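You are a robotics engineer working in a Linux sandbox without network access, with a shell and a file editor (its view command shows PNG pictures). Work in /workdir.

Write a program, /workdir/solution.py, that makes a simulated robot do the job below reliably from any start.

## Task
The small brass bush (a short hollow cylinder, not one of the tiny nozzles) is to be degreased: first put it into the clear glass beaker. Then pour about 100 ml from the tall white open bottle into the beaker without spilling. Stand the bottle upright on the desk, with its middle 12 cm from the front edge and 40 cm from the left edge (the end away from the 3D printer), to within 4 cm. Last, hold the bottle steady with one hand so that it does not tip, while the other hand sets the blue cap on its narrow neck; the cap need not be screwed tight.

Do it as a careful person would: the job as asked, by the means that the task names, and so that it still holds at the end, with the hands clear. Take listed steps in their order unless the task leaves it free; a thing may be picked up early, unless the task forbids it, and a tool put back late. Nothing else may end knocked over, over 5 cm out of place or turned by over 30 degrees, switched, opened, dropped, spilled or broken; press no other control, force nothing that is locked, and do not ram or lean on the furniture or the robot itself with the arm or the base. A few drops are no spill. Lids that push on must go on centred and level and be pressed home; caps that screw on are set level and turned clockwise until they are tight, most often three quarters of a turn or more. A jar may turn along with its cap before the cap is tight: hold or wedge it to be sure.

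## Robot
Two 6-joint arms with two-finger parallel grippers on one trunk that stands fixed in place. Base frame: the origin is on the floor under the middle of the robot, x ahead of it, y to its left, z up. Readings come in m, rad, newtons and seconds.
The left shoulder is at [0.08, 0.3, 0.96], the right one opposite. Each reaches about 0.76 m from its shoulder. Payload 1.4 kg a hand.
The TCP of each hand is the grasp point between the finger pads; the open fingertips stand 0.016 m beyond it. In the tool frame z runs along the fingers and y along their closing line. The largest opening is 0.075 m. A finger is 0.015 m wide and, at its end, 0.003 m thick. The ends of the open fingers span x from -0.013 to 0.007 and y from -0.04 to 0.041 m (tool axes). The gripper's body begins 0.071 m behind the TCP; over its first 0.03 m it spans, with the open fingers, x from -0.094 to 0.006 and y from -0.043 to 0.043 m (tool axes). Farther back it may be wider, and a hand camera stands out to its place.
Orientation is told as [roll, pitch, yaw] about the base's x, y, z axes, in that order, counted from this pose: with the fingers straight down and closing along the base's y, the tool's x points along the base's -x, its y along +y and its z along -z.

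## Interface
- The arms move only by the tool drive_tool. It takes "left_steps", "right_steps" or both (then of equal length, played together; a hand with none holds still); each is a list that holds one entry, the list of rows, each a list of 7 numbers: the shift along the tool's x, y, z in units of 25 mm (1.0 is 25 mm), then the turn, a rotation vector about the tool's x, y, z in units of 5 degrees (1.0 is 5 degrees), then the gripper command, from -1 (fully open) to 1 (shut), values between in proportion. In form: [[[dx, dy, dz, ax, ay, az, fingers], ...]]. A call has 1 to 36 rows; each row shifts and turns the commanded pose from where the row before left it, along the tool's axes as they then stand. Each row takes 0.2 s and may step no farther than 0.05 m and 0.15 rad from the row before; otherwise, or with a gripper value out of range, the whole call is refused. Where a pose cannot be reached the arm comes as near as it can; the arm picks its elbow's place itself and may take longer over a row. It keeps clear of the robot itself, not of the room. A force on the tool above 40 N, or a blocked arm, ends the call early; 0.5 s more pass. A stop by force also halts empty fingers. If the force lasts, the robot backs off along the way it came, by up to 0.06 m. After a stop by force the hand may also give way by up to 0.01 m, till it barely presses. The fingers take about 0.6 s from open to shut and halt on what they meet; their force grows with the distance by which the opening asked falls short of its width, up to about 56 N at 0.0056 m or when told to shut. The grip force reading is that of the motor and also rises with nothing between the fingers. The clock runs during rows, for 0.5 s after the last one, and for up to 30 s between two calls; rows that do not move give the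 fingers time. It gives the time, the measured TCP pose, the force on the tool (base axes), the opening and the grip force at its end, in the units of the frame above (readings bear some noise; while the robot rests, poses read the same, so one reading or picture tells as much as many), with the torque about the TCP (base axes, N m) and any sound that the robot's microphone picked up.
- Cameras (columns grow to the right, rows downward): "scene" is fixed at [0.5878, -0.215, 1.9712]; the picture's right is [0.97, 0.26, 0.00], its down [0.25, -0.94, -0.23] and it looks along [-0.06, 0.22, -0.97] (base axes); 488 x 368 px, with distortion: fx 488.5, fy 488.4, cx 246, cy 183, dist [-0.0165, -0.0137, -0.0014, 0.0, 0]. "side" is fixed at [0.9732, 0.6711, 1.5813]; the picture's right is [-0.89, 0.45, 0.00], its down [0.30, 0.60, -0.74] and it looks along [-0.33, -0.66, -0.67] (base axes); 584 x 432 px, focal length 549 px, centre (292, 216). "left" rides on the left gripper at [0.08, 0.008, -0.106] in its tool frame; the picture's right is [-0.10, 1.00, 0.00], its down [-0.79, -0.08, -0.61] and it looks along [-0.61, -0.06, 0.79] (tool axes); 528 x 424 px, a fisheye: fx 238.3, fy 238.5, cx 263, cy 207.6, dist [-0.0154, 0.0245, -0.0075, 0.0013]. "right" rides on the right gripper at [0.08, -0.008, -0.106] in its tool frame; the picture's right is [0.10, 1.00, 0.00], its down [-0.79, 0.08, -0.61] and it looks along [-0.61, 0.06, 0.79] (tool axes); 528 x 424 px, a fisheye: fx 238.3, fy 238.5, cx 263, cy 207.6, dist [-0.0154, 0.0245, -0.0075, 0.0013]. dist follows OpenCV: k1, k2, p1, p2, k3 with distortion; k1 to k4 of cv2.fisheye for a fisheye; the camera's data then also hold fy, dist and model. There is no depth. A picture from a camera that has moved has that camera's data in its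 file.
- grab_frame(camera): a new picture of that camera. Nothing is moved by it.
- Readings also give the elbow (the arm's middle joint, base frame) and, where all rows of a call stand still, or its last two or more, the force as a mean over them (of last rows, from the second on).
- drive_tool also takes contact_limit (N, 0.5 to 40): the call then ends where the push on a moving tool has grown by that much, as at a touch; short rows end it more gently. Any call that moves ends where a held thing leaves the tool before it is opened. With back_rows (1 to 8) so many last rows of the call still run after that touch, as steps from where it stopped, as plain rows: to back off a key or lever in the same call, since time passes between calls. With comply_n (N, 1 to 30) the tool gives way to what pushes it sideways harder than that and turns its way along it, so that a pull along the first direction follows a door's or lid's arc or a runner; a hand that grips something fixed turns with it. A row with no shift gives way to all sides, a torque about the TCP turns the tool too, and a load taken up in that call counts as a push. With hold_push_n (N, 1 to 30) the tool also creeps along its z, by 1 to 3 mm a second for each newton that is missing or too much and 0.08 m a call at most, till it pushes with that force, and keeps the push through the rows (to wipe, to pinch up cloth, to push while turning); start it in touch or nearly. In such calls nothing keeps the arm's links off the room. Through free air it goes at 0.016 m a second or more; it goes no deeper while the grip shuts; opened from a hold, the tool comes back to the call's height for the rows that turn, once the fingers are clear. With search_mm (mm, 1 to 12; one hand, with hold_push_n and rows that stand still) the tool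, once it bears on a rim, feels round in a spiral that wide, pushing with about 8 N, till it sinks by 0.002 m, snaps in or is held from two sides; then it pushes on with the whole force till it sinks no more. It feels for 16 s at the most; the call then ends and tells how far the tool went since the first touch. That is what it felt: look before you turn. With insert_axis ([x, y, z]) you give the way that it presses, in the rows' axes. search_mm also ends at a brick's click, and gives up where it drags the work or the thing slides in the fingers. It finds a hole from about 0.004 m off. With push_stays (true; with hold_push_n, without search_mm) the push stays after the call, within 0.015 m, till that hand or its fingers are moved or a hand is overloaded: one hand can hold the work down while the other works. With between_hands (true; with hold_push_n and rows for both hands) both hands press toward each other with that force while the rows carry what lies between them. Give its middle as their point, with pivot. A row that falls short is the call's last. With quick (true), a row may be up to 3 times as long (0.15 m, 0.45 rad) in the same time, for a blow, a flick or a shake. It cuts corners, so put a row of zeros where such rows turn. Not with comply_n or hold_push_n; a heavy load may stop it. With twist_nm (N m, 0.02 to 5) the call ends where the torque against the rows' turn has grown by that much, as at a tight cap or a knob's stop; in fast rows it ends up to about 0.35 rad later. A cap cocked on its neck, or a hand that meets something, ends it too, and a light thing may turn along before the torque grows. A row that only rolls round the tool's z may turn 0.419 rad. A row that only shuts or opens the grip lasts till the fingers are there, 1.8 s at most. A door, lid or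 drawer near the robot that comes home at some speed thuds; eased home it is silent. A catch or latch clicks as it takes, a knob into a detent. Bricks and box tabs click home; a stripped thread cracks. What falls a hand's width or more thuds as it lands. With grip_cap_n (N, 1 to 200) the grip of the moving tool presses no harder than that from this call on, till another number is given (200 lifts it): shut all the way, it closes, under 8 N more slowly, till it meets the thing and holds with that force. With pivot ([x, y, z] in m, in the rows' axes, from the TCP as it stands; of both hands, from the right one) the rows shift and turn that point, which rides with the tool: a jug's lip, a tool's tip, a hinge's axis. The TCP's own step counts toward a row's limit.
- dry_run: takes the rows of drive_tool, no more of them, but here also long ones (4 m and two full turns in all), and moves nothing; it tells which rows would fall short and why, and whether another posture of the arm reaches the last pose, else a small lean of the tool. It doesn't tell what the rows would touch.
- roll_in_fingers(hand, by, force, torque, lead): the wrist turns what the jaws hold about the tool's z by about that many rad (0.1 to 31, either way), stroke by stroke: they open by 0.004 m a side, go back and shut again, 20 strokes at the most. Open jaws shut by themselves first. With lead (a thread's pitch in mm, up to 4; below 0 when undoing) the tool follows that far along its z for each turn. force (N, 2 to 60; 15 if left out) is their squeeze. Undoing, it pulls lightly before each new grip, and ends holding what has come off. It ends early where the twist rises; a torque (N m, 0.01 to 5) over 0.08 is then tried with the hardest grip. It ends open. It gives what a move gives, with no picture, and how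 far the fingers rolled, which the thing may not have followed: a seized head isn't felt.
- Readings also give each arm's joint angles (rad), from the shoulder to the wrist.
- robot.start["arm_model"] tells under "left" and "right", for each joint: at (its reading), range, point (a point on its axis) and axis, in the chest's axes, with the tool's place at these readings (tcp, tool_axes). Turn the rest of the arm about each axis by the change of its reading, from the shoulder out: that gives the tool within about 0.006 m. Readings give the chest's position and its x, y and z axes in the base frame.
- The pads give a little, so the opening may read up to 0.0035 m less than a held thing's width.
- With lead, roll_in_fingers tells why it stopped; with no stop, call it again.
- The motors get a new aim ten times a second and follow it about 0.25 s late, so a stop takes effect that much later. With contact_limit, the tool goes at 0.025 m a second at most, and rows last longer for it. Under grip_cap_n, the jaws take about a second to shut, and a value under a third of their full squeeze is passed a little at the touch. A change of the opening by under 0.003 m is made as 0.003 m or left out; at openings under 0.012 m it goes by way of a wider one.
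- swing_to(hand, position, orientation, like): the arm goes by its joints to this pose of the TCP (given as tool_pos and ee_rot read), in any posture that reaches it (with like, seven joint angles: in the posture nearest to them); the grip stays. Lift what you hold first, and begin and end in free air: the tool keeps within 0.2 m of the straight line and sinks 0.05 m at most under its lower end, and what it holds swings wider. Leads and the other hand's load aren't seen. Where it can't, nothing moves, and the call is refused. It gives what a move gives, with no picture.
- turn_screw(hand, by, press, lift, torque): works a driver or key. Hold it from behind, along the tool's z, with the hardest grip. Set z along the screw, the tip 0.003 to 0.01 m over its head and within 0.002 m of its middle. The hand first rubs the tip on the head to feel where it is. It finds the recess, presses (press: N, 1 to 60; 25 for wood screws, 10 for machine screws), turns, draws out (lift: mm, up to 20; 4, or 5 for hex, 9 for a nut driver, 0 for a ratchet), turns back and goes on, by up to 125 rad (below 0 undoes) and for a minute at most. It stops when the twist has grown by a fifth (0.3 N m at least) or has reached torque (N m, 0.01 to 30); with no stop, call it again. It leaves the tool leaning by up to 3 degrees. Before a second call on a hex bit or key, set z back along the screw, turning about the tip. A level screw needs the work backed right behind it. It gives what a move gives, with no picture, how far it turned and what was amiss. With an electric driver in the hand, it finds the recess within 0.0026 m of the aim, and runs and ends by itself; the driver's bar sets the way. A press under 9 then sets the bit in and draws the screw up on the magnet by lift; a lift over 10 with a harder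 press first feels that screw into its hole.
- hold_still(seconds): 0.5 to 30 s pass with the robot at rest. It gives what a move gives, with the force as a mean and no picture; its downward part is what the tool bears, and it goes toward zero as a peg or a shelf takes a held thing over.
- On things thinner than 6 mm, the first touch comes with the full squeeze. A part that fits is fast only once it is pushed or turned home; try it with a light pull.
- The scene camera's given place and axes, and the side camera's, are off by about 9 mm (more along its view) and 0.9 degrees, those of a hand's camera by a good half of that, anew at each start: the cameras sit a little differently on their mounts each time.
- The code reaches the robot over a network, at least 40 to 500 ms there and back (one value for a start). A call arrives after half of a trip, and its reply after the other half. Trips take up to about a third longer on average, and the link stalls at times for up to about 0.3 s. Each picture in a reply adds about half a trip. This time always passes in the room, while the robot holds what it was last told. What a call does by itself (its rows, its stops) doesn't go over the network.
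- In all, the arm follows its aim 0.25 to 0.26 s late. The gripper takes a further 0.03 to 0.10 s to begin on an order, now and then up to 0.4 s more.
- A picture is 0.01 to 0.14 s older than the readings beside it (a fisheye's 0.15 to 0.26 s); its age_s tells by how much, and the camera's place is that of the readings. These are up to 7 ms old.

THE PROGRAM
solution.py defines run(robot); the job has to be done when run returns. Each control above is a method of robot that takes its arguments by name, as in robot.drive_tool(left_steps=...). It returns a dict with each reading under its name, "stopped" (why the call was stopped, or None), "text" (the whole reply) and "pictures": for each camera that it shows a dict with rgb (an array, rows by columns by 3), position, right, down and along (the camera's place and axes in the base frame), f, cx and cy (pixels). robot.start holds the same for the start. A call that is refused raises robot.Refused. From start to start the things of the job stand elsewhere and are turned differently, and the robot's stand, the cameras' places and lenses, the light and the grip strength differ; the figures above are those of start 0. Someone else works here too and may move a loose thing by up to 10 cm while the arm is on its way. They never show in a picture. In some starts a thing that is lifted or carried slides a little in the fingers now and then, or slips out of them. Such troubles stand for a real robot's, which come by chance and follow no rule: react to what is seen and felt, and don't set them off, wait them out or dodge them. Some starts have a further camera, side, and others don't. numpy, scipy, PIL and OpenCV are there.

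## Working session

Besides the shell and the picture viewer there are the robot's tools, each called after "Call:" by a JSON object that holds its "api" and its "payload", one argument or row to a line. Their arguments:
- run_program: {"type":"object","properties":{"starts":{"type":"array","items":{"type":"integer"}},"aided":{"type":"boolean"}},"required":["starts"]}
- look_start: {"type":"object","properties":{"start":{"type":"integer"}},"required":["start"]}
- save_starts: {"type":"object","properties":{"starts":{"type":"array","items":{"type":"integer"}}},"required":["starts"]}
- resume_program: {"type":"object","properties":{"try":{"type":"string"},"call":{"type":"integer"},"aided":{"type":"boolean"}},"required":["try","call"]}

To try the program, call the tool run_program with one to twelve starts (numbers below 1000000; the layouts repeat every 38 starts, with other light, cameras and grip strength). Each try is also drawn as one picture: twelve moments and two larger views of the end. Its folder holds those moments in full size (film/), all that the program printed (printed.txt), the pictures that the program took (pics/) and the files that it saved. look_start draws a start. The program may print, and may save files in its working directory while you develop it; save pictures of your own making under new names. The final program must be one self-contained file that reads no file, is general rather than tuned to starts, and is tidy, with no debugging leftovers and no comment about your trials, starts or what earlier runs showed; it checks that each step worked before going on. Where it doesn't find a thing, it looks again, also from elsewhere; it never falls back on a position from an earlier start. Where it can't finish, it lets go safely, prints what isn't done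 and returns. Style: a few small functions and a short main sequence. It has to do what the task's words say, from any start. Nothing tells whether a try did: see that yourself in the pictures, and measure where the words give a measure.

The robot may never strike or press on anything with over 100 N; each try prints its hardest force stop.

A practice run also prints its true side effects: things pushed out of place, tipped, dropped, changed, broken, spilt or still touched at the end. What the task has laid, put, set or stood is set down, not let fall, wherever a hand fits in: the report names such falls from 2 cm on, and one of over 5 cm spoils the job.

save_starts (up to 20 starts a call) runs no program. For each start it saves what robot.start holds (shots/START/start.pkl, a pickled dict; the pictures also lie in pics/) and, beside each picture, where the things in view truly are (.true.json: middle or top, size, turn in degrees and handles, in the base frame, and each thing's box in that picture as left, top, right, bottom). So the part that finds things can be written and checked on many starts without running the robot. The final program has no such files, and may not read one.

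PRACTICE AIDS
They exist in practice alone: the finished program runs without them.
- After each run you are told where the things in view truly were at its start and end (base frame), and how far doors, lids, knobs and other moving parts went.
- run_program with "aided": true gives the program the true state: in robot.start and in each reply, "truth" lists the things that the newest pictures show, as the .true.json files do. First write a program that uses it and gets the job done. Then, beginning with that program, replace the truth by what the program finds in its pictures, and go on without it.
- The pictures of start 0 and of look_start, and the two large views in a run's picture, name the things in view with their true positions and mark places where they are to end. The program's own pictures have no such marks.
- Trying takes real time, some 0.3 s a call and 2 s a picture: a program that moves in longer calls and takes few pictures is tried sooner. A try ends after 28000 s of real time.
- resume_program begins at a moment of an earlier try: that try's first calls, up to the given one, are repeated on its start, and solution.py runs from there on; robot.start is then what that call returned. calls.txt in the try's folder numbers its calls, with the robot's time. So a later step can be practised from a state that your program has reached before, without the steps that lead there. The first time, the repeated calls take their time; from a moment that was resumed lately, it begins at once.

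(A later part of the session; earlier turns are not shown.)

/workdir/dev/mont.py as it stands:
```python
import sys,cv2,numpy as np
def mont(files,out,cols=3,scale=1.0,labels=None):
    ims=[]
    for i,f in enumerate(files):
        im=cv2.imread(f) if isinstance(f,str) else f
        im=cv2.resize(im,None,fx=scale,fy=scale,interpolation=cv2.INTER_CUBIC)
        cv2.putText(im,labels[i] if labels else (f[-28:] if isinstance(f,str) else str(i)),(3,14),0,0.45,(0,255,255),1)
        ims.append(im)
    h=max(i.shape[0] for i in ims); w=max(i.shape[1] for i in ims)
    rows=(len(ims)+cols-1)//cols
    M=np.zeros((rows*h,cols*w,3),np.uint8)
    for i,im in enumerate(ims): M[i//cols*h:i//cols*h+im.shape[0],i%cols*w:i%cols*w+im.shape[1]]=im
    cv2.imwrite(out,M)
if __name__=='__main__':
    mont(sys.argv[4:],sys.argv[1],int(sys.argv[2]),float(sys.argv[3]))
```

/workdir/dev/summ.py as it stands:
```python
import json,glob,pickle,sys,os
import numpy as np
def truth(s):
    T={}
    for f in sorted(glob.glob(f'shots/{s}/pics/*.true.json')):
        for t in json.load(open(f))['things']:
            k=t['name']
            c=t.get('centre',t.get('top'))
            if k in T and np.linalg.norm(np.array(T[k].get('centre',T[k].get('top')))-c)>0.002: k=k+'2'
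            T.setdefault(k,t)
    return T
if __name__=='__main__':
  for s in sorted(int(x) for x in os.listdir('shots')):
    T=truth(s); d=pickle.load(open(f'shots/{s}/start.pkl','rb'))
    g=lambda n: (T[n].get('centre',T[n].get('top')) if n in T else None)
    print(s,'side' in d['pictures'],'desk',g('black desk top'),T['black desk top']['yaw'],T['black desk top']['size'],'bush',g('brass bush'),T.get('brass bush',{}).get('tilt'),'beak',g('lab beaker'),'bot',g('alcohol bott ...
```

View /workdir/v/a.png

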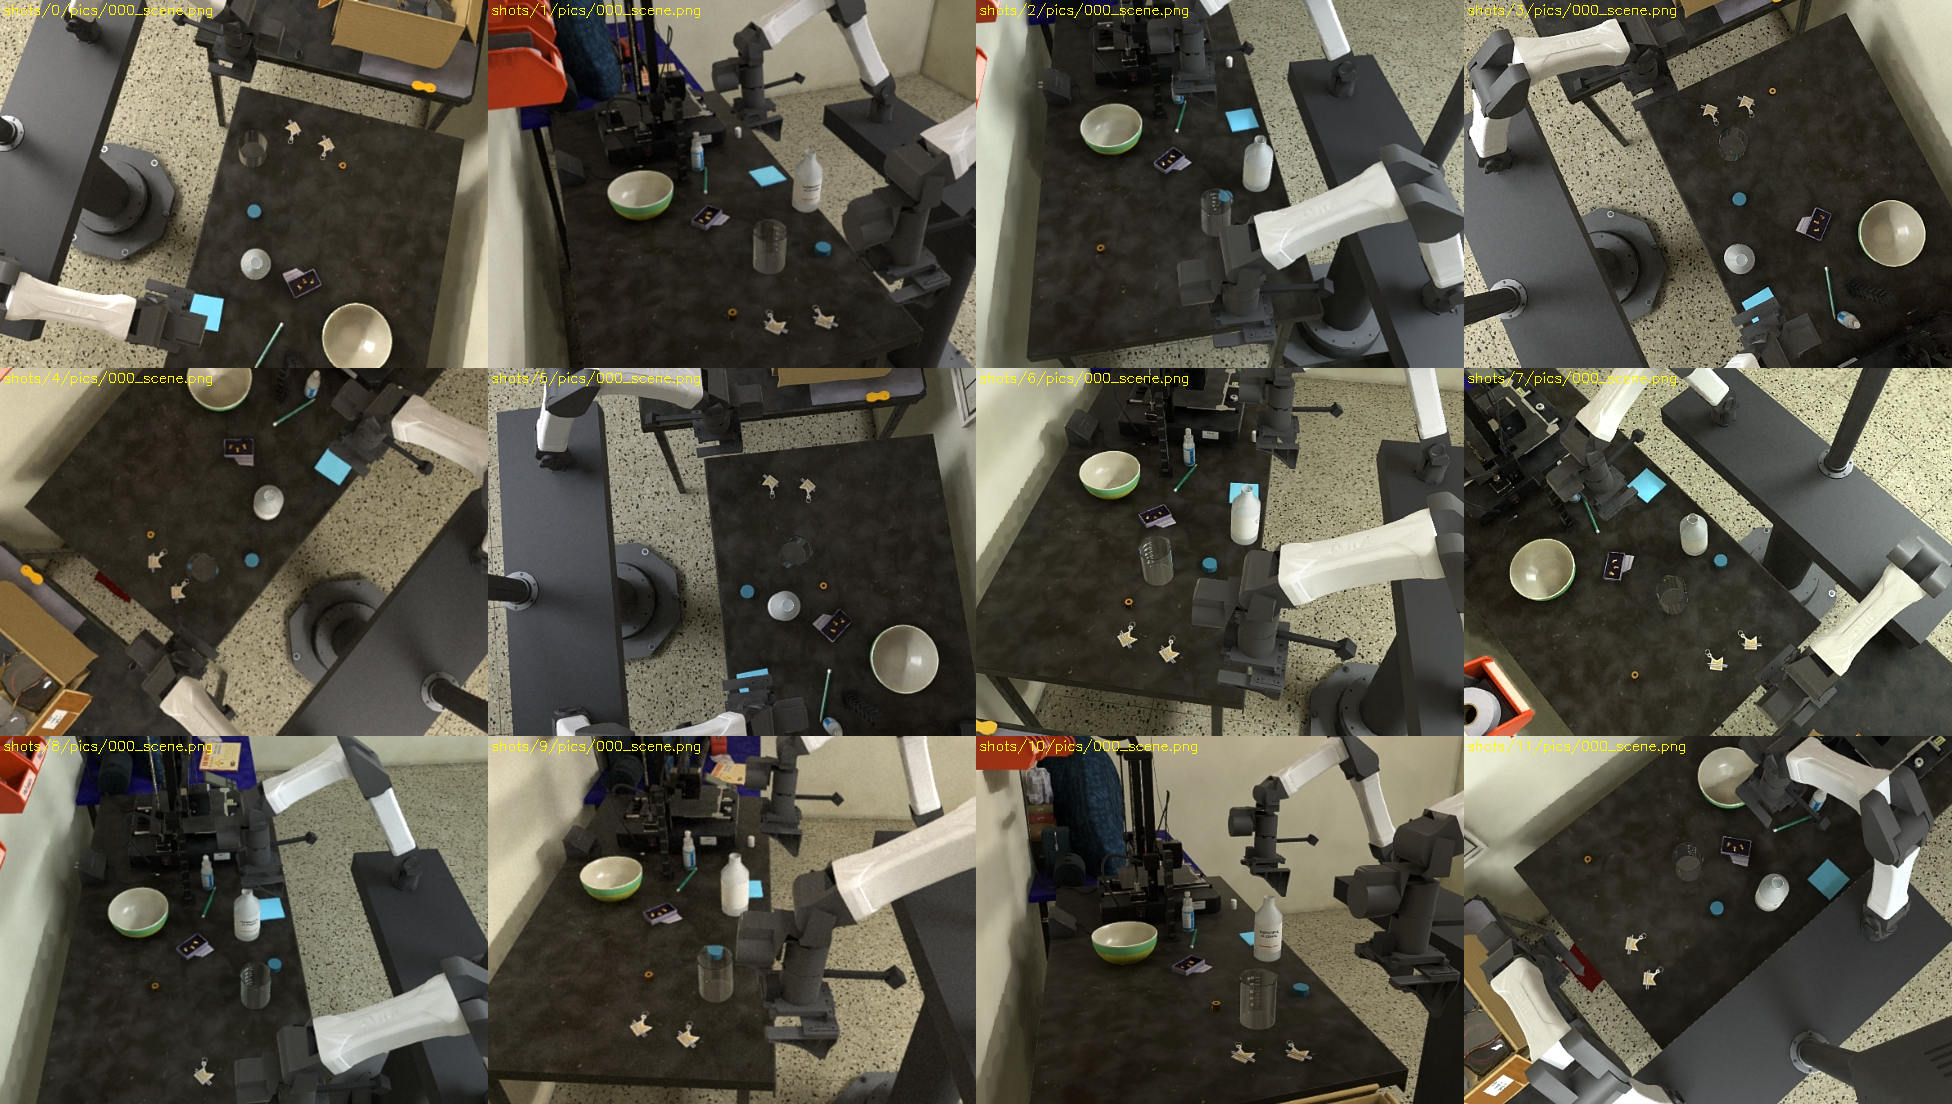

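View /workdir/v/b.png

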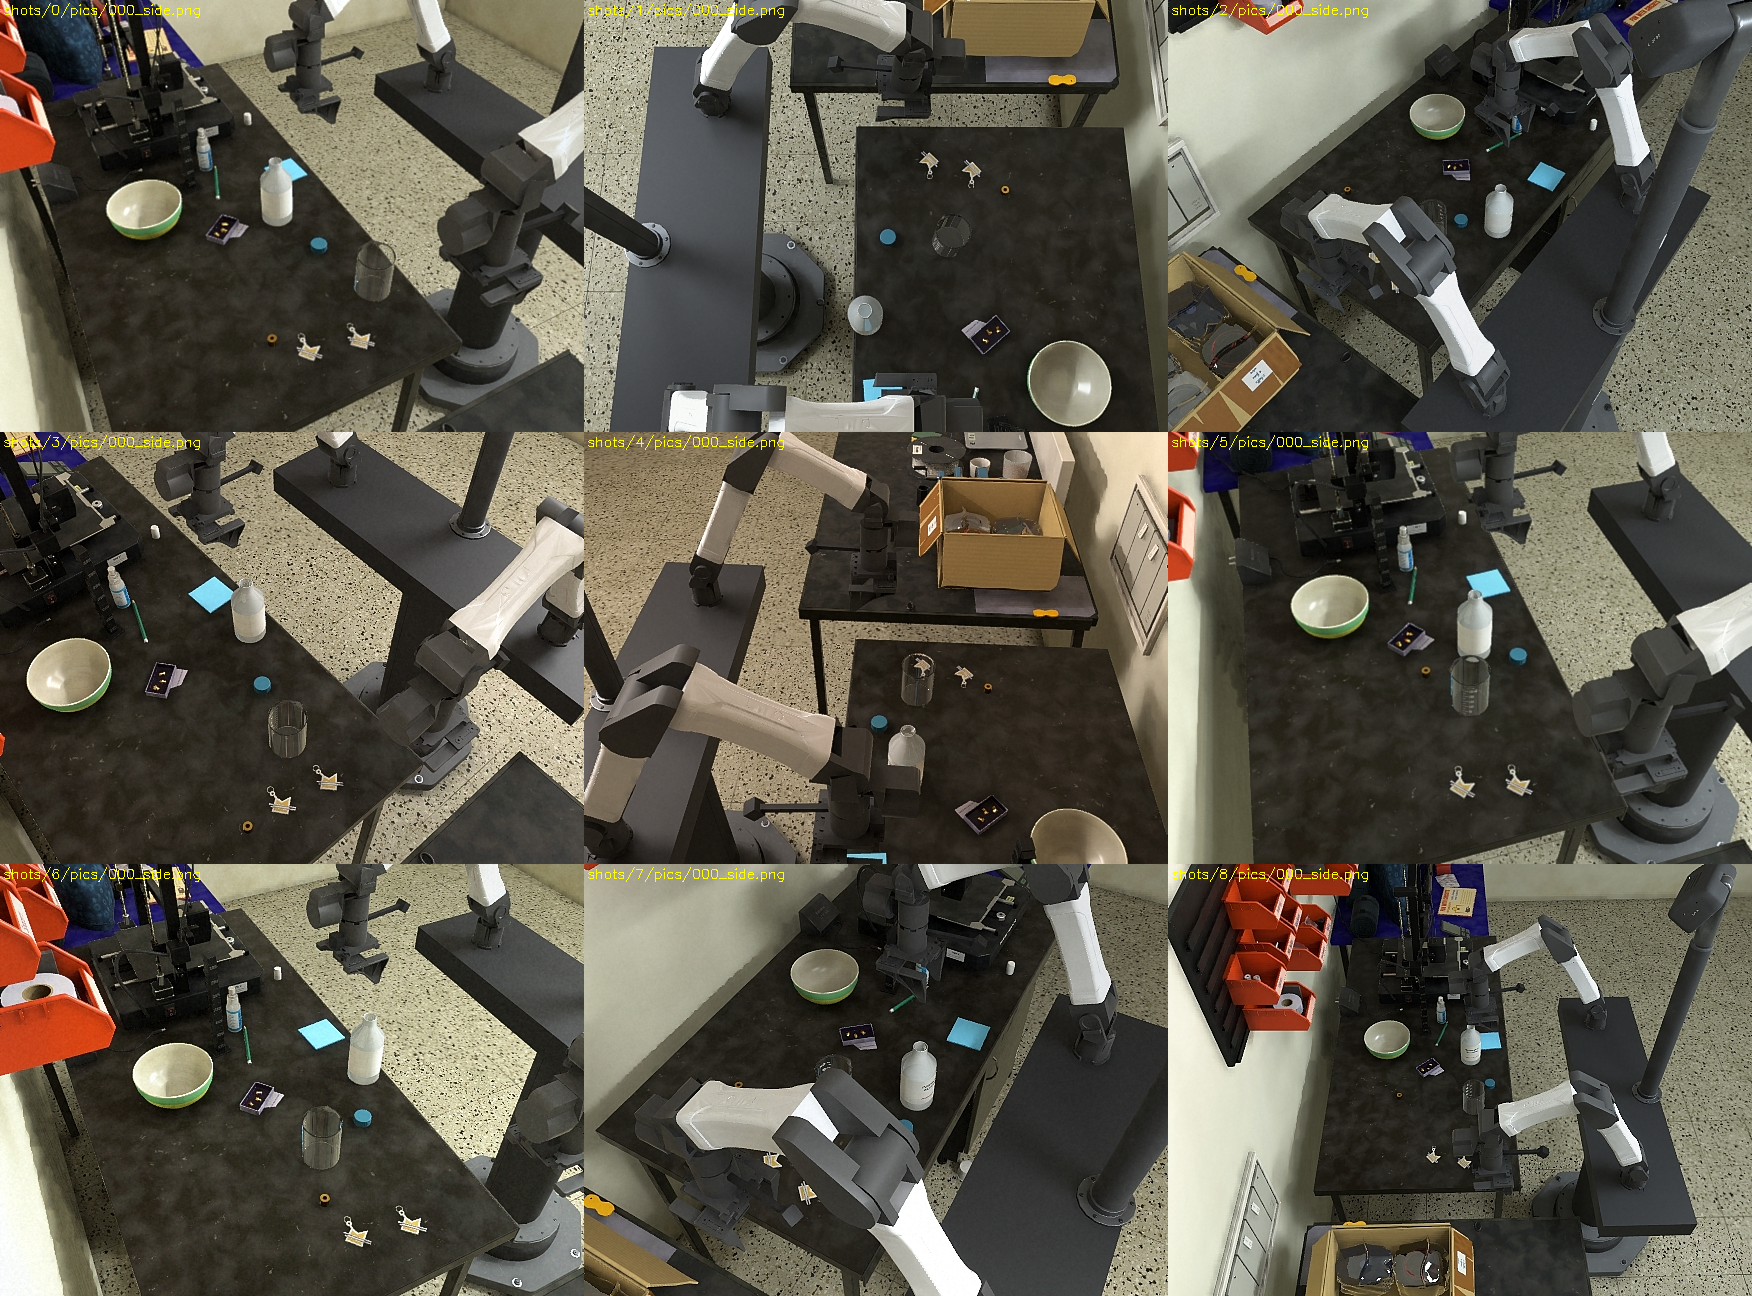

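View /workdir/v/c.png

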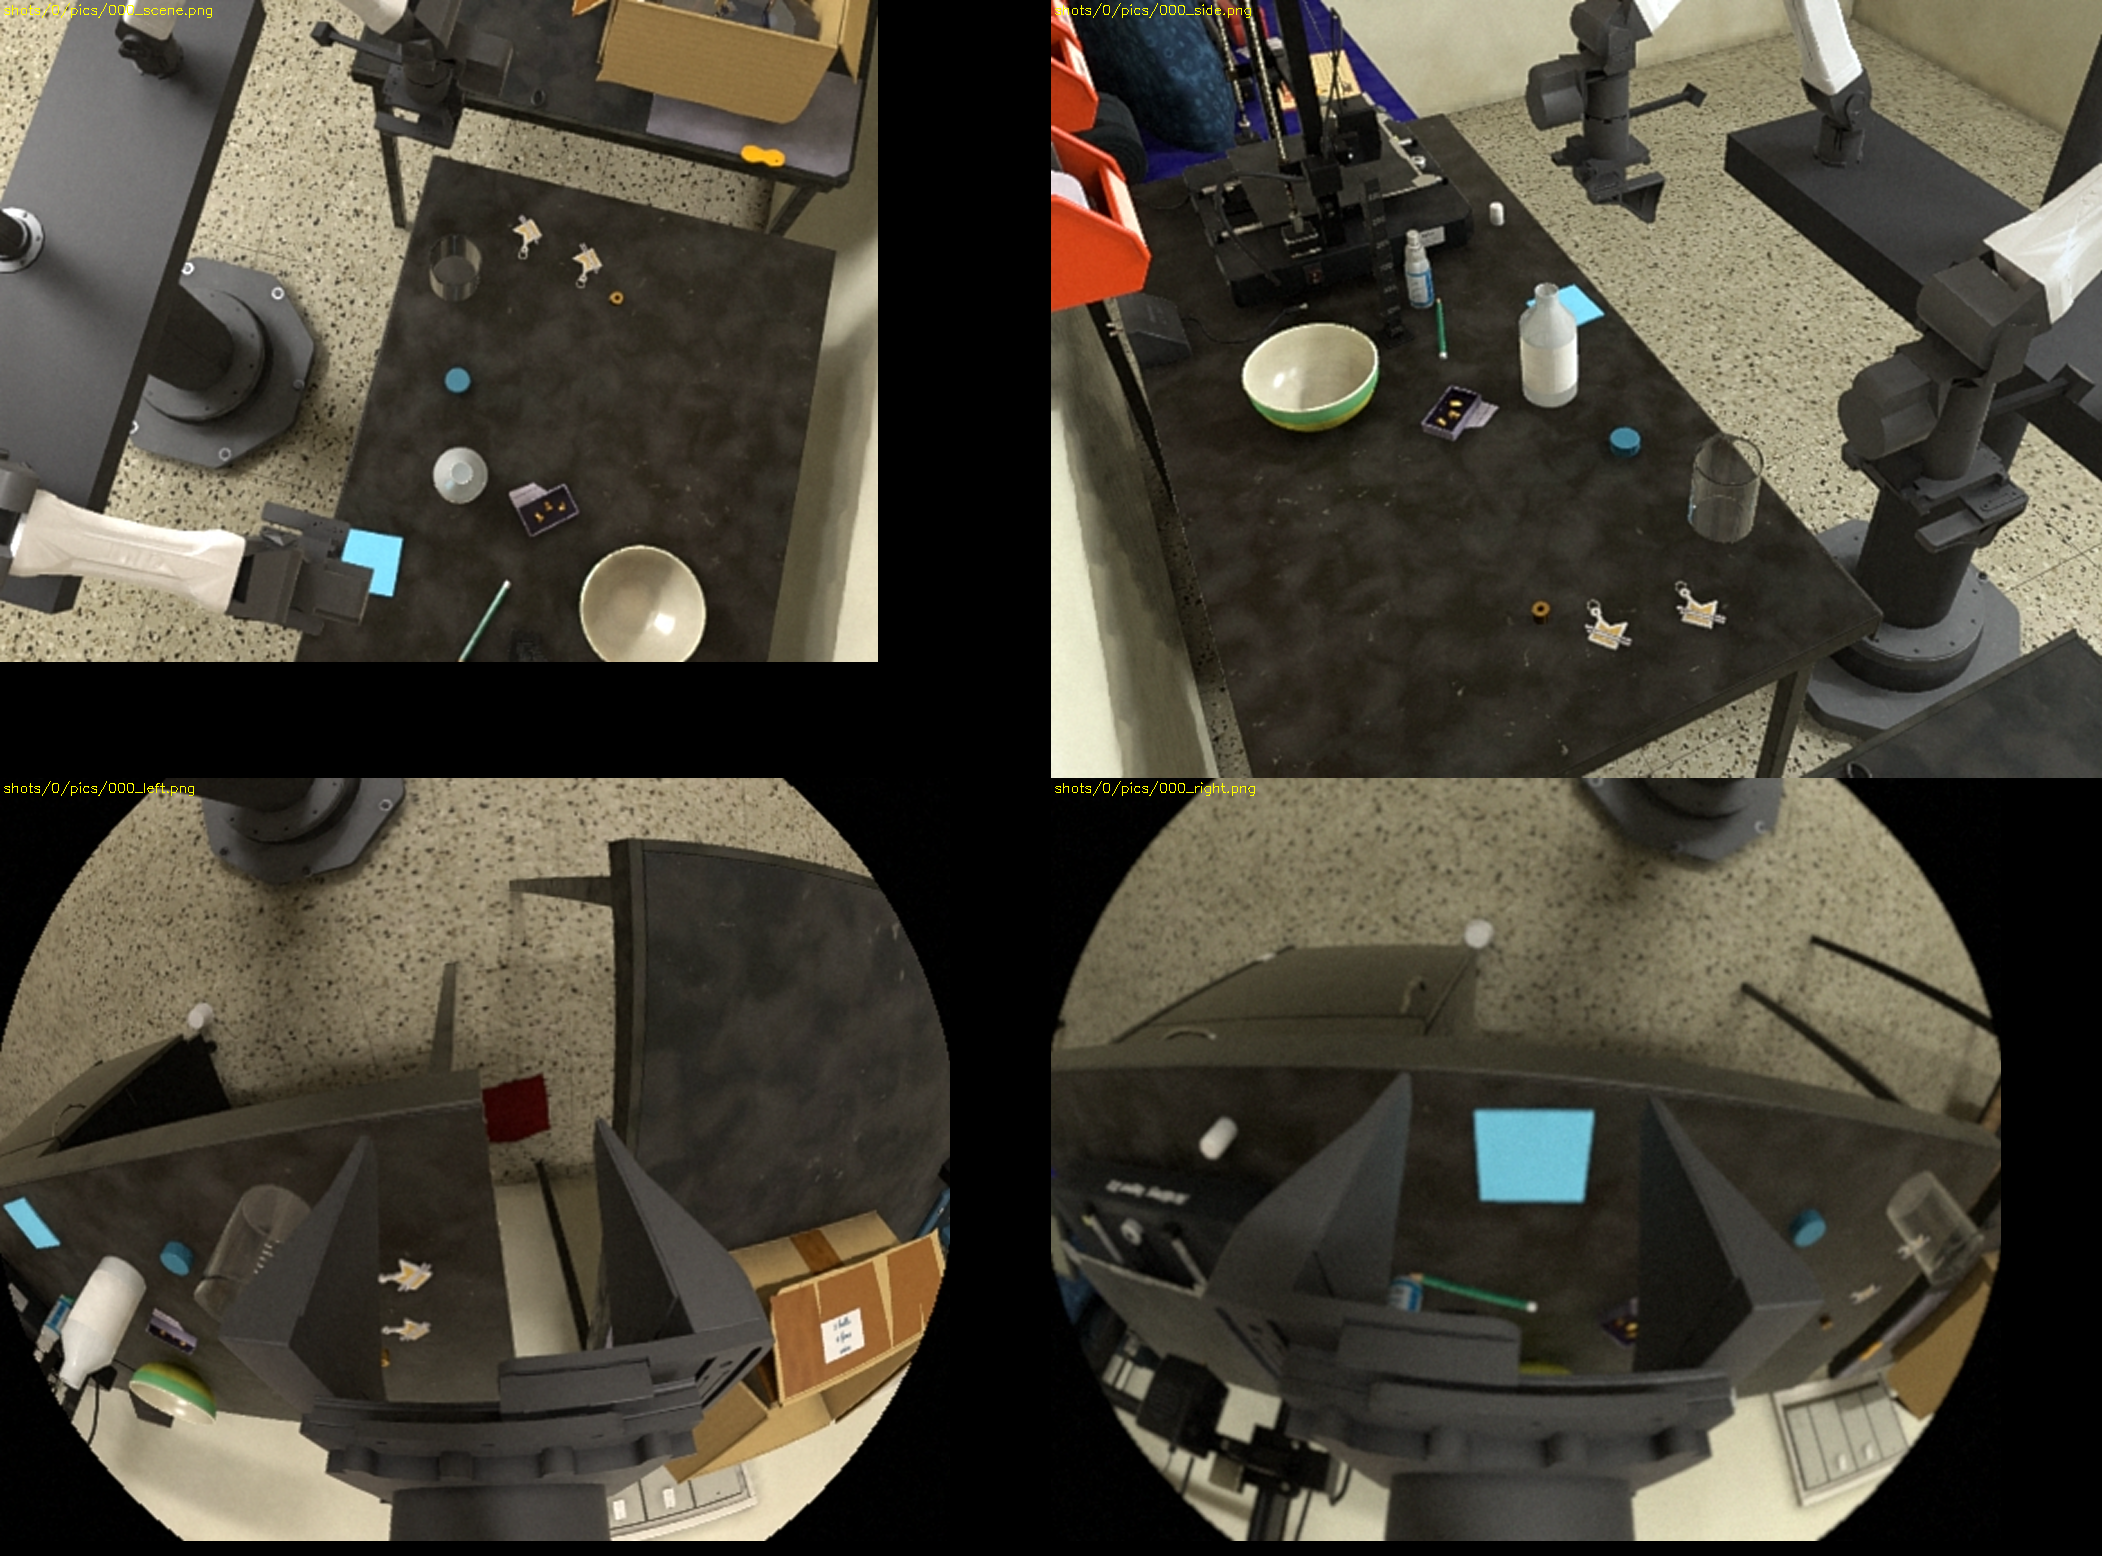

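```bash
cd /workdir; cat > dev/crop.py <<'E'
import json,cv2,sys,numpy as np
sys.path.insert(0,'dev')
from mont import mont
name=sys.argv[1]; ims=[];L=[]
for s in range(38):
    for c in ['scene','side','left','right']:
        for t in json.load(open(f'shots/{s}/pics/000_{c}.true.json'))['things']:
            if t['name']==name and 'box' in t:
                l,tp,r,b=t['box']
                if max(b-tp,r-l)>int(sys.argv[2]) and c in sys.argv[3]:
                    im=cv2.imread(f'shots/{s}/pics/000_{c}.png')
                    cx,cy=(l+r)//2,(tp+b)//2; h=max(b-tp,r-l)//2+6
                    im=cv2.copyMakeBorder(im,200,200,200,200,0)[cy-h+200:cy+h+200,cx-h+200:cx+h+200]
                    ims.append(cv2.resize(im,(300,300),interpolation=cv2.INTER_CUBIC));L.append(f'{s} {c}')
print(len(ims))
mont(ims[:18],'v/a.png',6,1,L)
E
python3 dev/crop.py "alcohol bottle" 70 scene,side,right
```

```text
49
```

View /workdir/v/a.png

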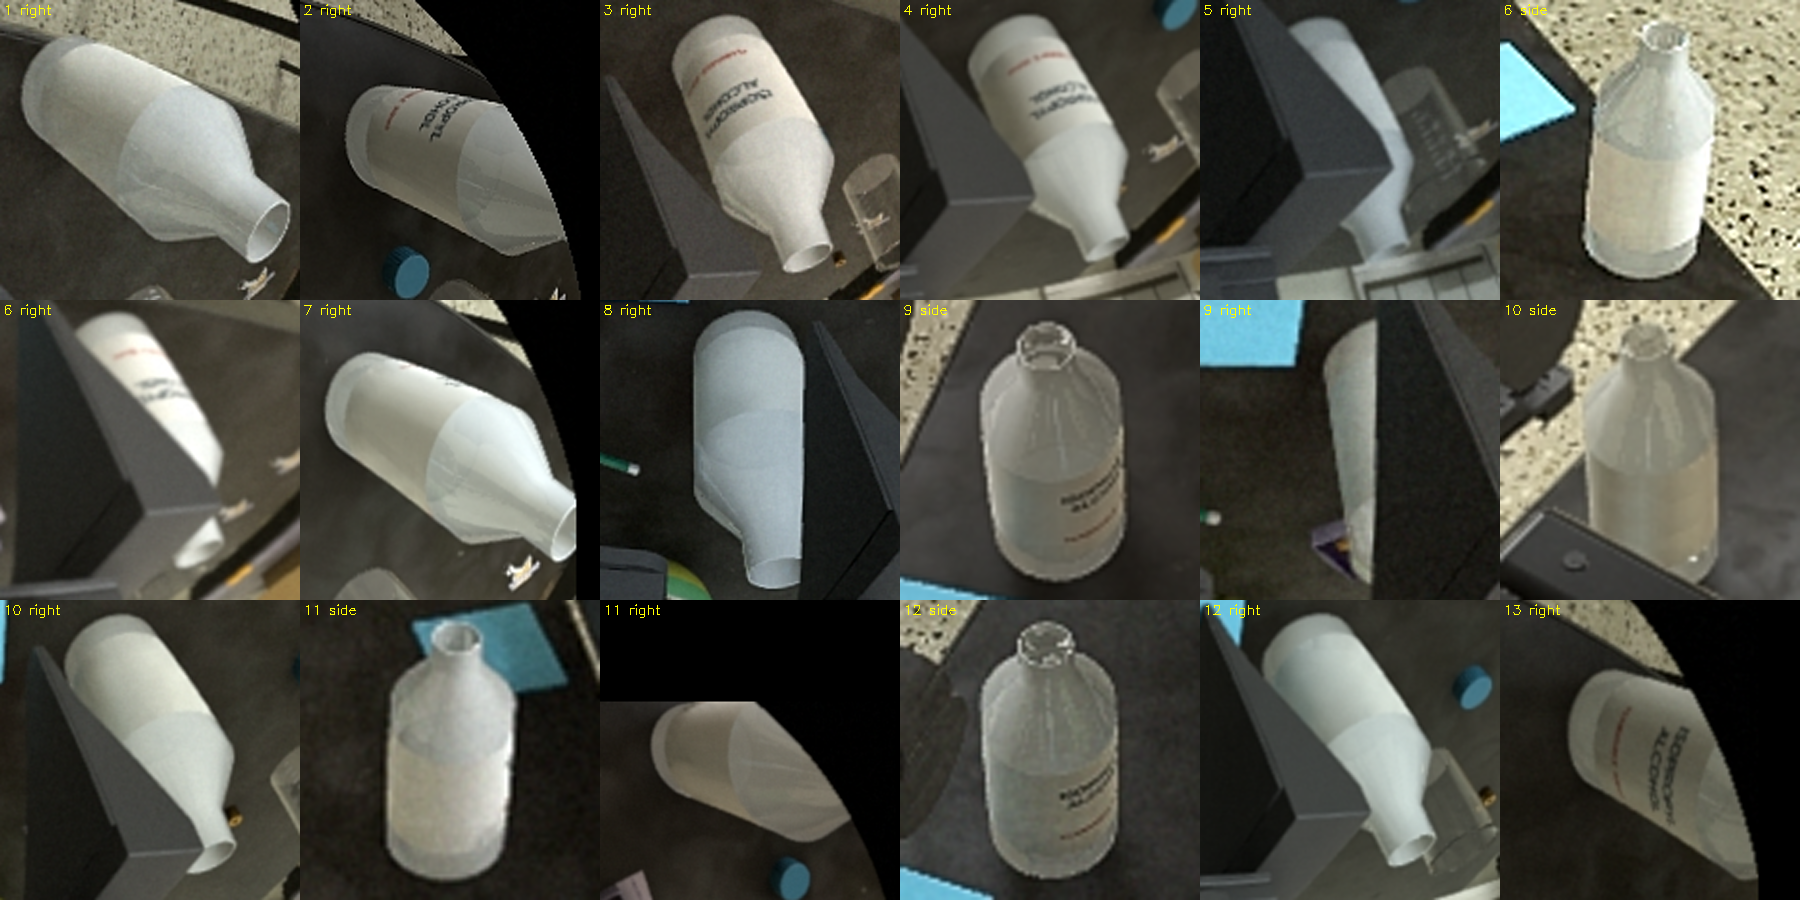

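```bash
cd /workdir
cat > solution.py <<'E'
import numpy as np, json
from scipy.spatial.transform import Rotation as Rot
np.set_printoptions(precision=4,suppress=True)
R0=np.diag([-1.,1,-1])
def show(r,h='left'):
    print(r['time'],r[h+'_tool_pos'],r[h+'_ee_rot'],r[h+'_ft_force'],r[h+'_grip_width'],r[h+'_grip_force'],r[h+'_joint angles'],r['stopped'],list(r.get('pictures',{})))
def run(robot):
    print([a for a in dir(robot) if not a.startswith('_')])
    print(json.dumps(robot.start.get('truth')))
    r=robot.drive_tool(left_steps=[[[0,0,-1,0,0,0,-1]]*4]); print(r['text']); print(r.keys()); show(r)
    for i in range(3):
        r=robot.drive_tool(left_steps=[[[0,0,0,0,0,0,-1]]]); show(r)
    for i in range(4):
        r=robot.drive_tool(left_steps=[[[0,0,0.08,0,0,0,-1]]]); show(r)
    for i in range(4):
        r=robot.drive_tool(left_steps=[[[0,0.08,0,0,0,0,-1]]]); show(r)
    r=robot.drive_tool(left_steps=[[[-1,0,0,0,0,0,-1]]*8]); show(r)
    r=robot.drive_tool(left_steps=[[[0,0,0,0,0,0,-1]]]); show(r)
    r=robot.drive_tool(left_steps=[[[0,0,0,0,-1,0,-1]]*4]); show(r)
    r=robot.drive_tool(left_steps=[[[0,0,0,0,1,0,-1]]*4]); show(r)
    r=robot.drive_tool(left_steps=[[[0,0,0,0,0,1,-1]]*4]); show(r)
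    r=robot.drive_tool(left_steps=[[[0,0,0,1,0,0,0]]*4]); show(r)
    r=robot.dry_run(left_steps=[[[-20,0,0,0,0,0,0]]]); print(r)
    r=robot.grab_frame(camera='left'); print(r.keys()); print(r['text']); print({k:v for k,v in r['pictures']['left'].items() if k!='rgb'})
    r=robot.hold_still(seconds=1); print(r['text'])
    r=robot.swing_to(hand='right',position=[0.35,-0.3,1.0],orientation=[0,-0.8,0.5]); print(r['text'])
    r=robot.grab_frame(camera='side')
E
```

```text
(no output)
```

Call:
{"api": "run_program", "payload": {
  "starts": [0],
  "aided": true
}}

```text
start 0: the program ran to its end; ended at 22 s after 23 calls; force stops 0; side effects: none; picture: runs/003_start0/film.png
truly, at the start (base frame, m): brass bush middle [0.754, 0.148, 0.758], turned 34.0 degrees; lab beaker middle [0.525, 0.121, 0.797], turned 68.0 degrees; alcohol bottle middle [0.6, -0.148, 0.827], turned -15.0 degrees; black desk top top [0.75, -0.08, 0.75], turned -90.0 degrees; alcohol bottle cap middle [0.566, -0.02, 0.758], turned -90.0 degrees; sticky note middle [0.512, -0.284, 0.754], its own corners [[0.471, -0.25, 0.753], [0.477, -0.325, 0.753], [0.552, -0.319, 0.754], [0.546, -0.244, 0.754]], 100% lying open; sticky note pad middle [0.511, -0.285, 0.751], turned -85.0 degrees; rubber grommet middle [0.58, 0.423, 0.753], turned 0.0 degrees; pennant key tag middle [0.608, 0.208, 0.753], turned -137.0 degrees; spray cap middle [0.506, -0.528, 0.764], turned -90.0 degrees; spray button middle [0.678, -0.39, 0.858], slid to -0.0 (shut 0.0, open 0.004); spray bottle middle [0.678, -0.39, 0.798], turned -142.0 degrees; pencil middle [0.677, -0.324, 0.754], turned -108.0 degrees; printed test tower middle [0.736, -0.338, 0.871], turned -82.0 degrees; pennant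 key tag middle [0.7, 0.187, 0.753], turned -142.0 degrees; nozzle packet middle [0.718, -0.152, 0.757], turned -140.0 degrees
truly, at the end (base frame, m): brass bush middle [0.754, 0.148, 0.758], turned 34.0 degrees; lab beaker middle [0.525, 0.121, 0.797], turned 68.0 degrees; alcohol bottle middle [0.6, -0.148, 0.827], turned -15.0 degrees; black desk top top [0.75, -0.08, 0.75], turned -90.0 degrees; alcohol bottle cap middle [0.566, -0.02, 0.758], turned -90.0 degrees; rubber grommet middle [0.58, 0.423, 0.753], turned 0.0 degrees; pennant key tag middle [0.608, 0.208, 0.753], turned -137.0 degrees; sticky note middle [0.512, -0.284, 0.754], its own corners [[0.471, -0.25, 0.753], [0.477, -0.325, 0.753], [0.552, -0.319, 0.754], [0.546, -0.244, 0.754]], 100% lying open; sticky note pad middle [0.511, -0.285, 0.751], turned -85.0 degrees; pennant key tag middle [0.7, 0.187, 0.753], turned -142.0 degrees; spray cap middle [0.506, -0.528, 0.764], turned -90.0 degrees; spray button middle [0.678, -0.39, 0.858], slid to -0.0 (shut 0.0, open 0.004); taped box flap middle [0.623, 0.637, 0.878], turned to 238.0 degrees (shut 0.0, open 255.0); spray bottle middle [0.678, -0.39, 0.798], turned -142.0 degrees; right box flap middle [0.798, 0.473, 0.862], turned to 246.0 degrees (shut 0.0, open 255.0); pencil middle [0.677, -0.324, 0.754], turned -108.0 degrees
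truly, parts that move: spray button slides from 0 (shut) to 4 (open) mm: -0 at the start, -0 to -0 on the way, -0 at the end; head end stop slides from 0 (shut) to 2 (open) mm: -0 at the start, -0 to -0 on the way, -0 at the end; taped box flap turns from 0 (shut) to 255 (open) degrees: 238 at the start, 238 to 238 on the way, 238 at the end; right box flap turns from 0 (shut) to 255 (open) degrees: 246 at the start, 246 to 246 on the way, 246 at the end
_z': [0.75, 0.846]}, {'name': 'pencil', 'centre': [0.677, -0.324, 0.754], 'size': [0.127, 0.007, 0.008], 'yaw': -108.0, 'tilt': 30, 'foot_top_z': [0.748, 0.759]}, {'name': 'printed test tower', 'centre': [0.736, -0.338, 0.871], 'size': [0.04, 0.04, 0.242], 'yaw': -82.0, 'tilt': 0, 'foot_top_z': [0.75, 0.992]}, {'name': 'pennant key tag', 'centre': [0.7, 0.187, 0.753], 'size': [0.045, 0.058, 0.005], 'yaw': -142.0, 'tilt': 0, 'foot_top_z': [0.75, 0.755]}, {'name': 'nozzle packet', 'centre': [0.718, -0.152, 0.757], 'size': [0.072, 0.064, 0.014], 'yaw': -140.0, 'tilt': 0, 'foot_top_z': [0.75, 0.764]}], 'pictures': {}}
dict_keys(['stopped', 'text', 'taken', 'truth', 'pictures'])
taken
{'position': array([0.3803, 0.3503, 1.0722]), 'right': array([ 0.4427,  0.8935, -0.0766]), 'down': array([ 0.7083, -0.296 ,  0.6409]), 'along': array([ 0.5498, -0.3379, -0.7638]), 'f': 238.3, 'cx': 263.0, 'cy': 207.6, 'fy': 238.5, 'dist': array([-0.0154,  0.0245, -0.0075,  0.0013]), 'model': 'fisheye', 'age_s': 0.203}
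time: 20.4
left_tool_pos: [0.4517, 0.3053, 0.9698]
left_ee_rot: [-0.08, -0.03, -0.36]
left_ft_force: [0.9, -0.9, -0.6]
left_mean force: [0.39, -0.83, -0.5]
left_moment: [0.06, -0.13, 0.03]
left_grip_width: 0.0381
left_grip_force: 0.1
left_joint angles: [-0.009, 0.674, 0.0, 0.96, 1.51, 1.485, -0.37]
left_elbow: [0.2449, 0.302, 1.1659]
right_tool_pos: [0.3977, -0.2992, 0.8845]
right_ee_rot: [-0.007, -0.004, 0.011]
right_ft_force: [-0.1, -0.3, -0.4]
right_mean force: [0.04, 0.28, 0.03]
right_moment: [0.02, 0.02, 0.01]
right_grip_width: 0.0751
right_grip_force: 0.1
right_joint angles: [0.007, 0.468, 0.0, 1.627, 1.044, 1.578, -0.005]
right_elbow: [0.199, -0.2992, 1.1959]
chest position: [0.0001, -0.0001, 0.9599]
chest axes: [[1.0, 0.0, 0.0], [0.0, 1.0, 0.0], [0.0, 0.0, 1.0]]
time: 21.8
left_tool_pos: [0.4517, 0.3053, 0.9698]
left_ee_rot: [-0.08, -0.03, -0.36]
left_ft_force: [0.9, -0.3, -0.7]
left_moment: [0.07, -0.1, 0.02]
left_grip_width: 0.0381
left_grip_force: 0.1
left_joint angles: [-0.009, 0.674, 0.0, 0.96, 1.51, 1.485, -0.37]
left_elbow: [0.2449, 0.302, 1.1659]
right_tool_pos: [0.3504, -0.2998, 0.9991]
right_ee_rot: [0.005, -0.787, 0.49]
right_ft_force: [3.1, -0.3, 2.4]
right_moment: [0.0, 0.05, -0.08]
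right_grip_width: 0.0751
right_grip_force: 0.1
right_joint angles: [-0.19, -0.386, 0.0, 2.19, 0.677, 1.105, -0.52]
right_elbow: [-0.0182, -0.2848, 1.2049]
chest position: [0.0001, -0.0001, 0.9599]
chest axes: [[1.0, -0.0001, 0.0], [0.0001, 1.0, 0.0], [0.0, 0.0, 1.0]]
```

```bash
cd /workdir; ls -R runs/003_start0 | head -40; cut -c1-420 runs/003_start0/printed.txt | head -60; cat runs/003_start0/calls.txt | cut -c1-200 | head -30
```

```text
runs/003_start0:
calls.txt
film
film.png
pics
printed.txt
solution.py

runs/003_start0/film:
00_0s.png
01_0s.png
02_6s.png
03_6s.png
04_11s.png
05_11s.png
06_16s.png
07_16s.png
08_22s.png
09_22s.png
10_22s.png
11_22s.png

runs/003_start0/pics:
000_left.json
000_left.png
000_right.json
000_right.png
000_scene.json
000_scene.png
000_side.json
000_side.png
023_left.json
023_left.png
027_side.json
027_side.png
['Refused', 'start']
[{"name": "brass bush", "centre": [0.754, 0.148, 0.758], "size": [0.016, 0.016, 0.016], "yaw": 34.0, "tilt": 0, "foot_top_z": [0.75, 0.766]}, {"name": "lab beaker", "centre": [0.525, 0.121, 0.797], "size": [0.075, 0.071, 0.095], "yaw": 68.0, "tilt": 0, "foot_top_z": [0.75, 0.845]}, {"name": "alcohol bottle", "centre": [0.6, -0.148, 0.827], "size": [0.066, 0.066, 0.155], "yaw": -15.0, "tilt": 0, "foot_top_z": [0.75, 0
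time: 1.5
left_tool_pos: [0.396, 0.2987, 0.9791]
left_ee_rot: [0.007, 0.01, -0.011]
left_ft_force: [-7.1, -0.2, -4.1]
left_moment: [0.02, -0.05, -0.01]
left_grip_width: 0.0751
left_grip_force: 0.1
left_joint angles: [0.007, 0.433, 0.0, 1.3, 1.417, 1.578, -0.003]
left_elbow: [0.191, 0.299, 1.1999]
right_tool_pos: [0.3977, -0.2992, 0.8845]
right_ee_rot: [-0.007, -0.004, 0.011]
right_ft_force: [-0.2, -0.1, 0.1]
right_moment: [0.01, -0.01, 0.0]
right_grip_width: 0.0751
right_grip_force: 0.1
right_joint angles: [0.007, 0.468, 0.0, 1.627, 1.044, 1.578, -0.005]
right_elbow: [0.199, -0.2992, 1.1959]
left joints allow a turn about the tool's z of: [2.094, -2.094]
chest position: [0.0001, -0.0001, 0.9599]
chest axes: [[1.0, 0.0, 0.0], [0.0, 1.0, 0.0], [0.0, 0.0, 1.0]]
dict_keys(['stopped', 'text', 'time', 'left_tool_pos', 'left_ee_rot', 'left_ft_force', 'left_moment', 'left_grip_width', 'left_grip_force', 'left_joint angles', 'left_elbow', 'right_tool_pos', 'right_ee_rot', 'right_ft_force', 'right_moment', 'right_grip_width', 'right_grip_force', 'right_joint angles', 'right_elbow', "left joints allow a turn about the tool's z of", 'chest position', 'chest axes', 'truth', 'pictures
1.5 [0.396, 0.2987, 0.9791] [0.007, 0.01, -0.011] [-7.1, -0.2, -4.1] 0.0751 0.1 [0.007, 0.433, 0.0, 1.3, 1.417, 1.578, -0.003] None []
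2.3 [0.3962, 0.2988, 0.9802] [0.007, 0.007, -0.01] [-1.1, 0.9, -1.8] 0.0751 0.1 [0.007, 0.433, 0.0, 1.297, 1.419, 1.578, -0.003] None []
3.2 [0.3962, 0.2987, 0.9803] [0.007, 0.007, -0.01] [-0.6, 0.9, -3.0] 0.0751 0.0 [0.007, 0.433, 0.0, 1.297, 1.419, 1.578, -0.003] None []
4.0 [0.3963, 0.2987, 0.9803] [0.007, 0.007, -0.01] [-0.9, 0.7, -1.6] 0.0751 0.0 [0.007, 0.433, 0.0, 1.297, 1.419, 1.578, -0.003] None []
4.8 [0.3969, 0.2992, 0.98] [0.007, 0.005, -0.01] [3.3, -0.3, 0.0] 0.0751 0.1 [0.007, 0.433, 0.0, 1.297, 1.417, 1.578, -0.003] None []
5.7 [0.3972, 0.2994, 0.9796] [0.007, 0.003, -0.009] [4.0, -0.3, 1.7] 0.0751 0.0 [0.007, 0.433, 0.0, 1.299, 1.414, 1.578, -0.003] None []
6.5 [0.3975, 0.2987, 0.9775] [0.007, 0.003, -0.01] [6.6, 0.1, 2.9] 0.0751 0.1 [0.009, 0.433, 0.0, 1.307, 1.405, 1.578, -0.002] None []
7.3 [0.3975, 0.299, 0.9751] [0.007, 0.003, -0.01] [4.3, -0.3, 1.3] 0.0751 0.0 [0.007, 0.433, 0.0, 1.318, 1.396, 1.578, -0.003] None []
8.2 [0.3979, 0.3, 0.9747] [0.007, 0.004, -0.007] [4.9, -0.4, 2.2] 0.0751 0.1 [0.003, 0.433, 0.0, 1.318, 1.393, 1.578, -0.003] None []
9.1 [0.3978, 0.301, 0.9744] [0.007, 0.004, -0.007] [-0.7, -0.6, 0.1] 0.0751 0.0 [0.002, 0.433, 0.0, 1.319, 1.393, 1.578, -0.007] None []
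9.9 [0.3977, 0.3036, 0.9742] [0.007, 0.004, -0.007] [5.2, -1.7, 2.1] 0.0751 0.0 [-0.005, 0.433, 0.0, 1.319, 1.393, 1.578, -0.012] None []
10.7 [0.3974, 0.3063, 0.9742] [0.007, 0.005, -0.007] [0.6, -0.2, -0.1] 0.0751 0.0 [-0.012, 0.433, 0.0, 1.319, 1.393, 1.578, -0.021] None []
12.0 [0.4557, 0.3059, 0.9778] [0.009, -0.036, -0.009] [-6.5, 0.2, -2.6] 0.0751 0.1 [-0.01, 0.672, 0.0, 0.927, 1.506, 1.578, -0.019] None []
12.8 [0.4558, 0.3059, 0.9778] [0.009, -0.036, -0.009] [-7.4, 0.6, -3.3] 0.0751 0.1 [-0.01, 0.672, 0.0, 0.927, 1.506, 1.578, -0.019] None []
14.4 [0.4511, 0.3054, 0.974] [0.01, -0.342, -0.009] [-0.3, 0.9, -0.8] 0.0751 0.0 [-0.01, 0.305, 0.0, 1.492, 1.0, 1.574, -0.019] None []
15.8 [0.4533, 0.3061, 0.9775] [0.007, -0.03, -0.011] [-8.5, -1.0, -4.2] 0.0751 0.0 [-0.01, 0.667, 0.0, 0.939, 1.506, 1.578, -0.021] None []
17.3 [0.4544, 0.3072, 0.9736] [0.012, -0.012, -0.352] [7.3, 0.8, 2.9] 0.0751 0.2 [0.021, 0.674, 0.0, 0.948, 1.506, 1.58, -0.332] None []
18.5 [0.4519, 0.3052, 0.9698] [-0.08, -0.031, -0.36] [4.4, -0.6, 1.6] 0.0381 0.1 [-0.009, 0.674, 0.0, 0.96, 1.508, 1.484, -0.37] None []
{'stopped': None, 'text': 'left hand would fall short: row 1 (row 1: joint 4 at its end (1 is at the shoulder); short by 0.497 m and 0.0 rad; no clear posture reaches the last pose from here)', 'left hand would fall short': 'row 1 (row 1: joint 4 at its end (1 is at the shoulder); short by 0.497 m and 0.0 rad; no clear posture reaches the last pose from here)', 'truth': [{'name': 'brass bush', 'centre': [0.754, 0.148
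dict_keys(['stopped', 'text', 'taken', 'truth', 'pictures'])
taken
{'position': array([0.3803, 0.3503, 1.0722]), 'right': array([ 0.4427,  0.8935, -0.0766]), 'down': array([ 0.7083, -0.296 ,  0.6409]), 'along': array([ 0.5498, -0.3379, -0.7638]), 'f': 238.3, 'cx': 263.0, 'cy': 207.6, 'fy': 238.5, 'dist': array([-0.0154,  0.0245, -0.0075,  0.0013]), 'model': 'fisheye', 'age_s': 0.203}
time: 20.4
left_tool_pos: [0.4517, 0.3053, 0.9698]
left_ee_rot: [-0.08, -0.03, -0.36]
left_ft_force: [0.9, -0.9, -0.6]
left_mean force: [0.39, -0.83, -0.5]
left_moment: [0.06, -0.13, 0.03]
left_grip_width: 0.0381
left_grip_force: 0.1
left_joint angles: [-0.009, 0.674, 0.0, 0.96, 1.51, 1.485, -0.37]
left_elbow: [0.2449, 0.302, 1.1659]
right_tool_pos: [0.3977, -0.2992, 0.8845]
right_ee_rot: [-0.007, -0.004, 0.011]
right_ft_force: [-0.1, -0.3, -0.4]
right_mean force: [0.04, 0.28, 0.03]
right_moment: [0.02, 0.02, 0.01]
1 1.5 s drive_tool
2 2.3 s drive_tool
3 3.2 s drive_tool
4 4.0 s drive_tool
5 4.8 s drive_tool
6 5.7 s drive_tool
7 6.5 s drive_tool
8 7.3 s drive_tool
9 8.2 s drive_tool
10 9.1 s drive_tool
11 9.9 s drive_tool
12 10.7 s drive_tool
13 12.0 s drive_tool
14 12.8 s drive_tool
15 14.4 s drive_tool
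16 15.8 s drive_tool
17 17.3 s drive_tool
18 18.5 s drive_tool
19 18.6 s dry_run
20 18.7 s grab_frame
21 20.4 s hold_still
22 21.8 s swing_to
23 21.9 s grab_frame
```

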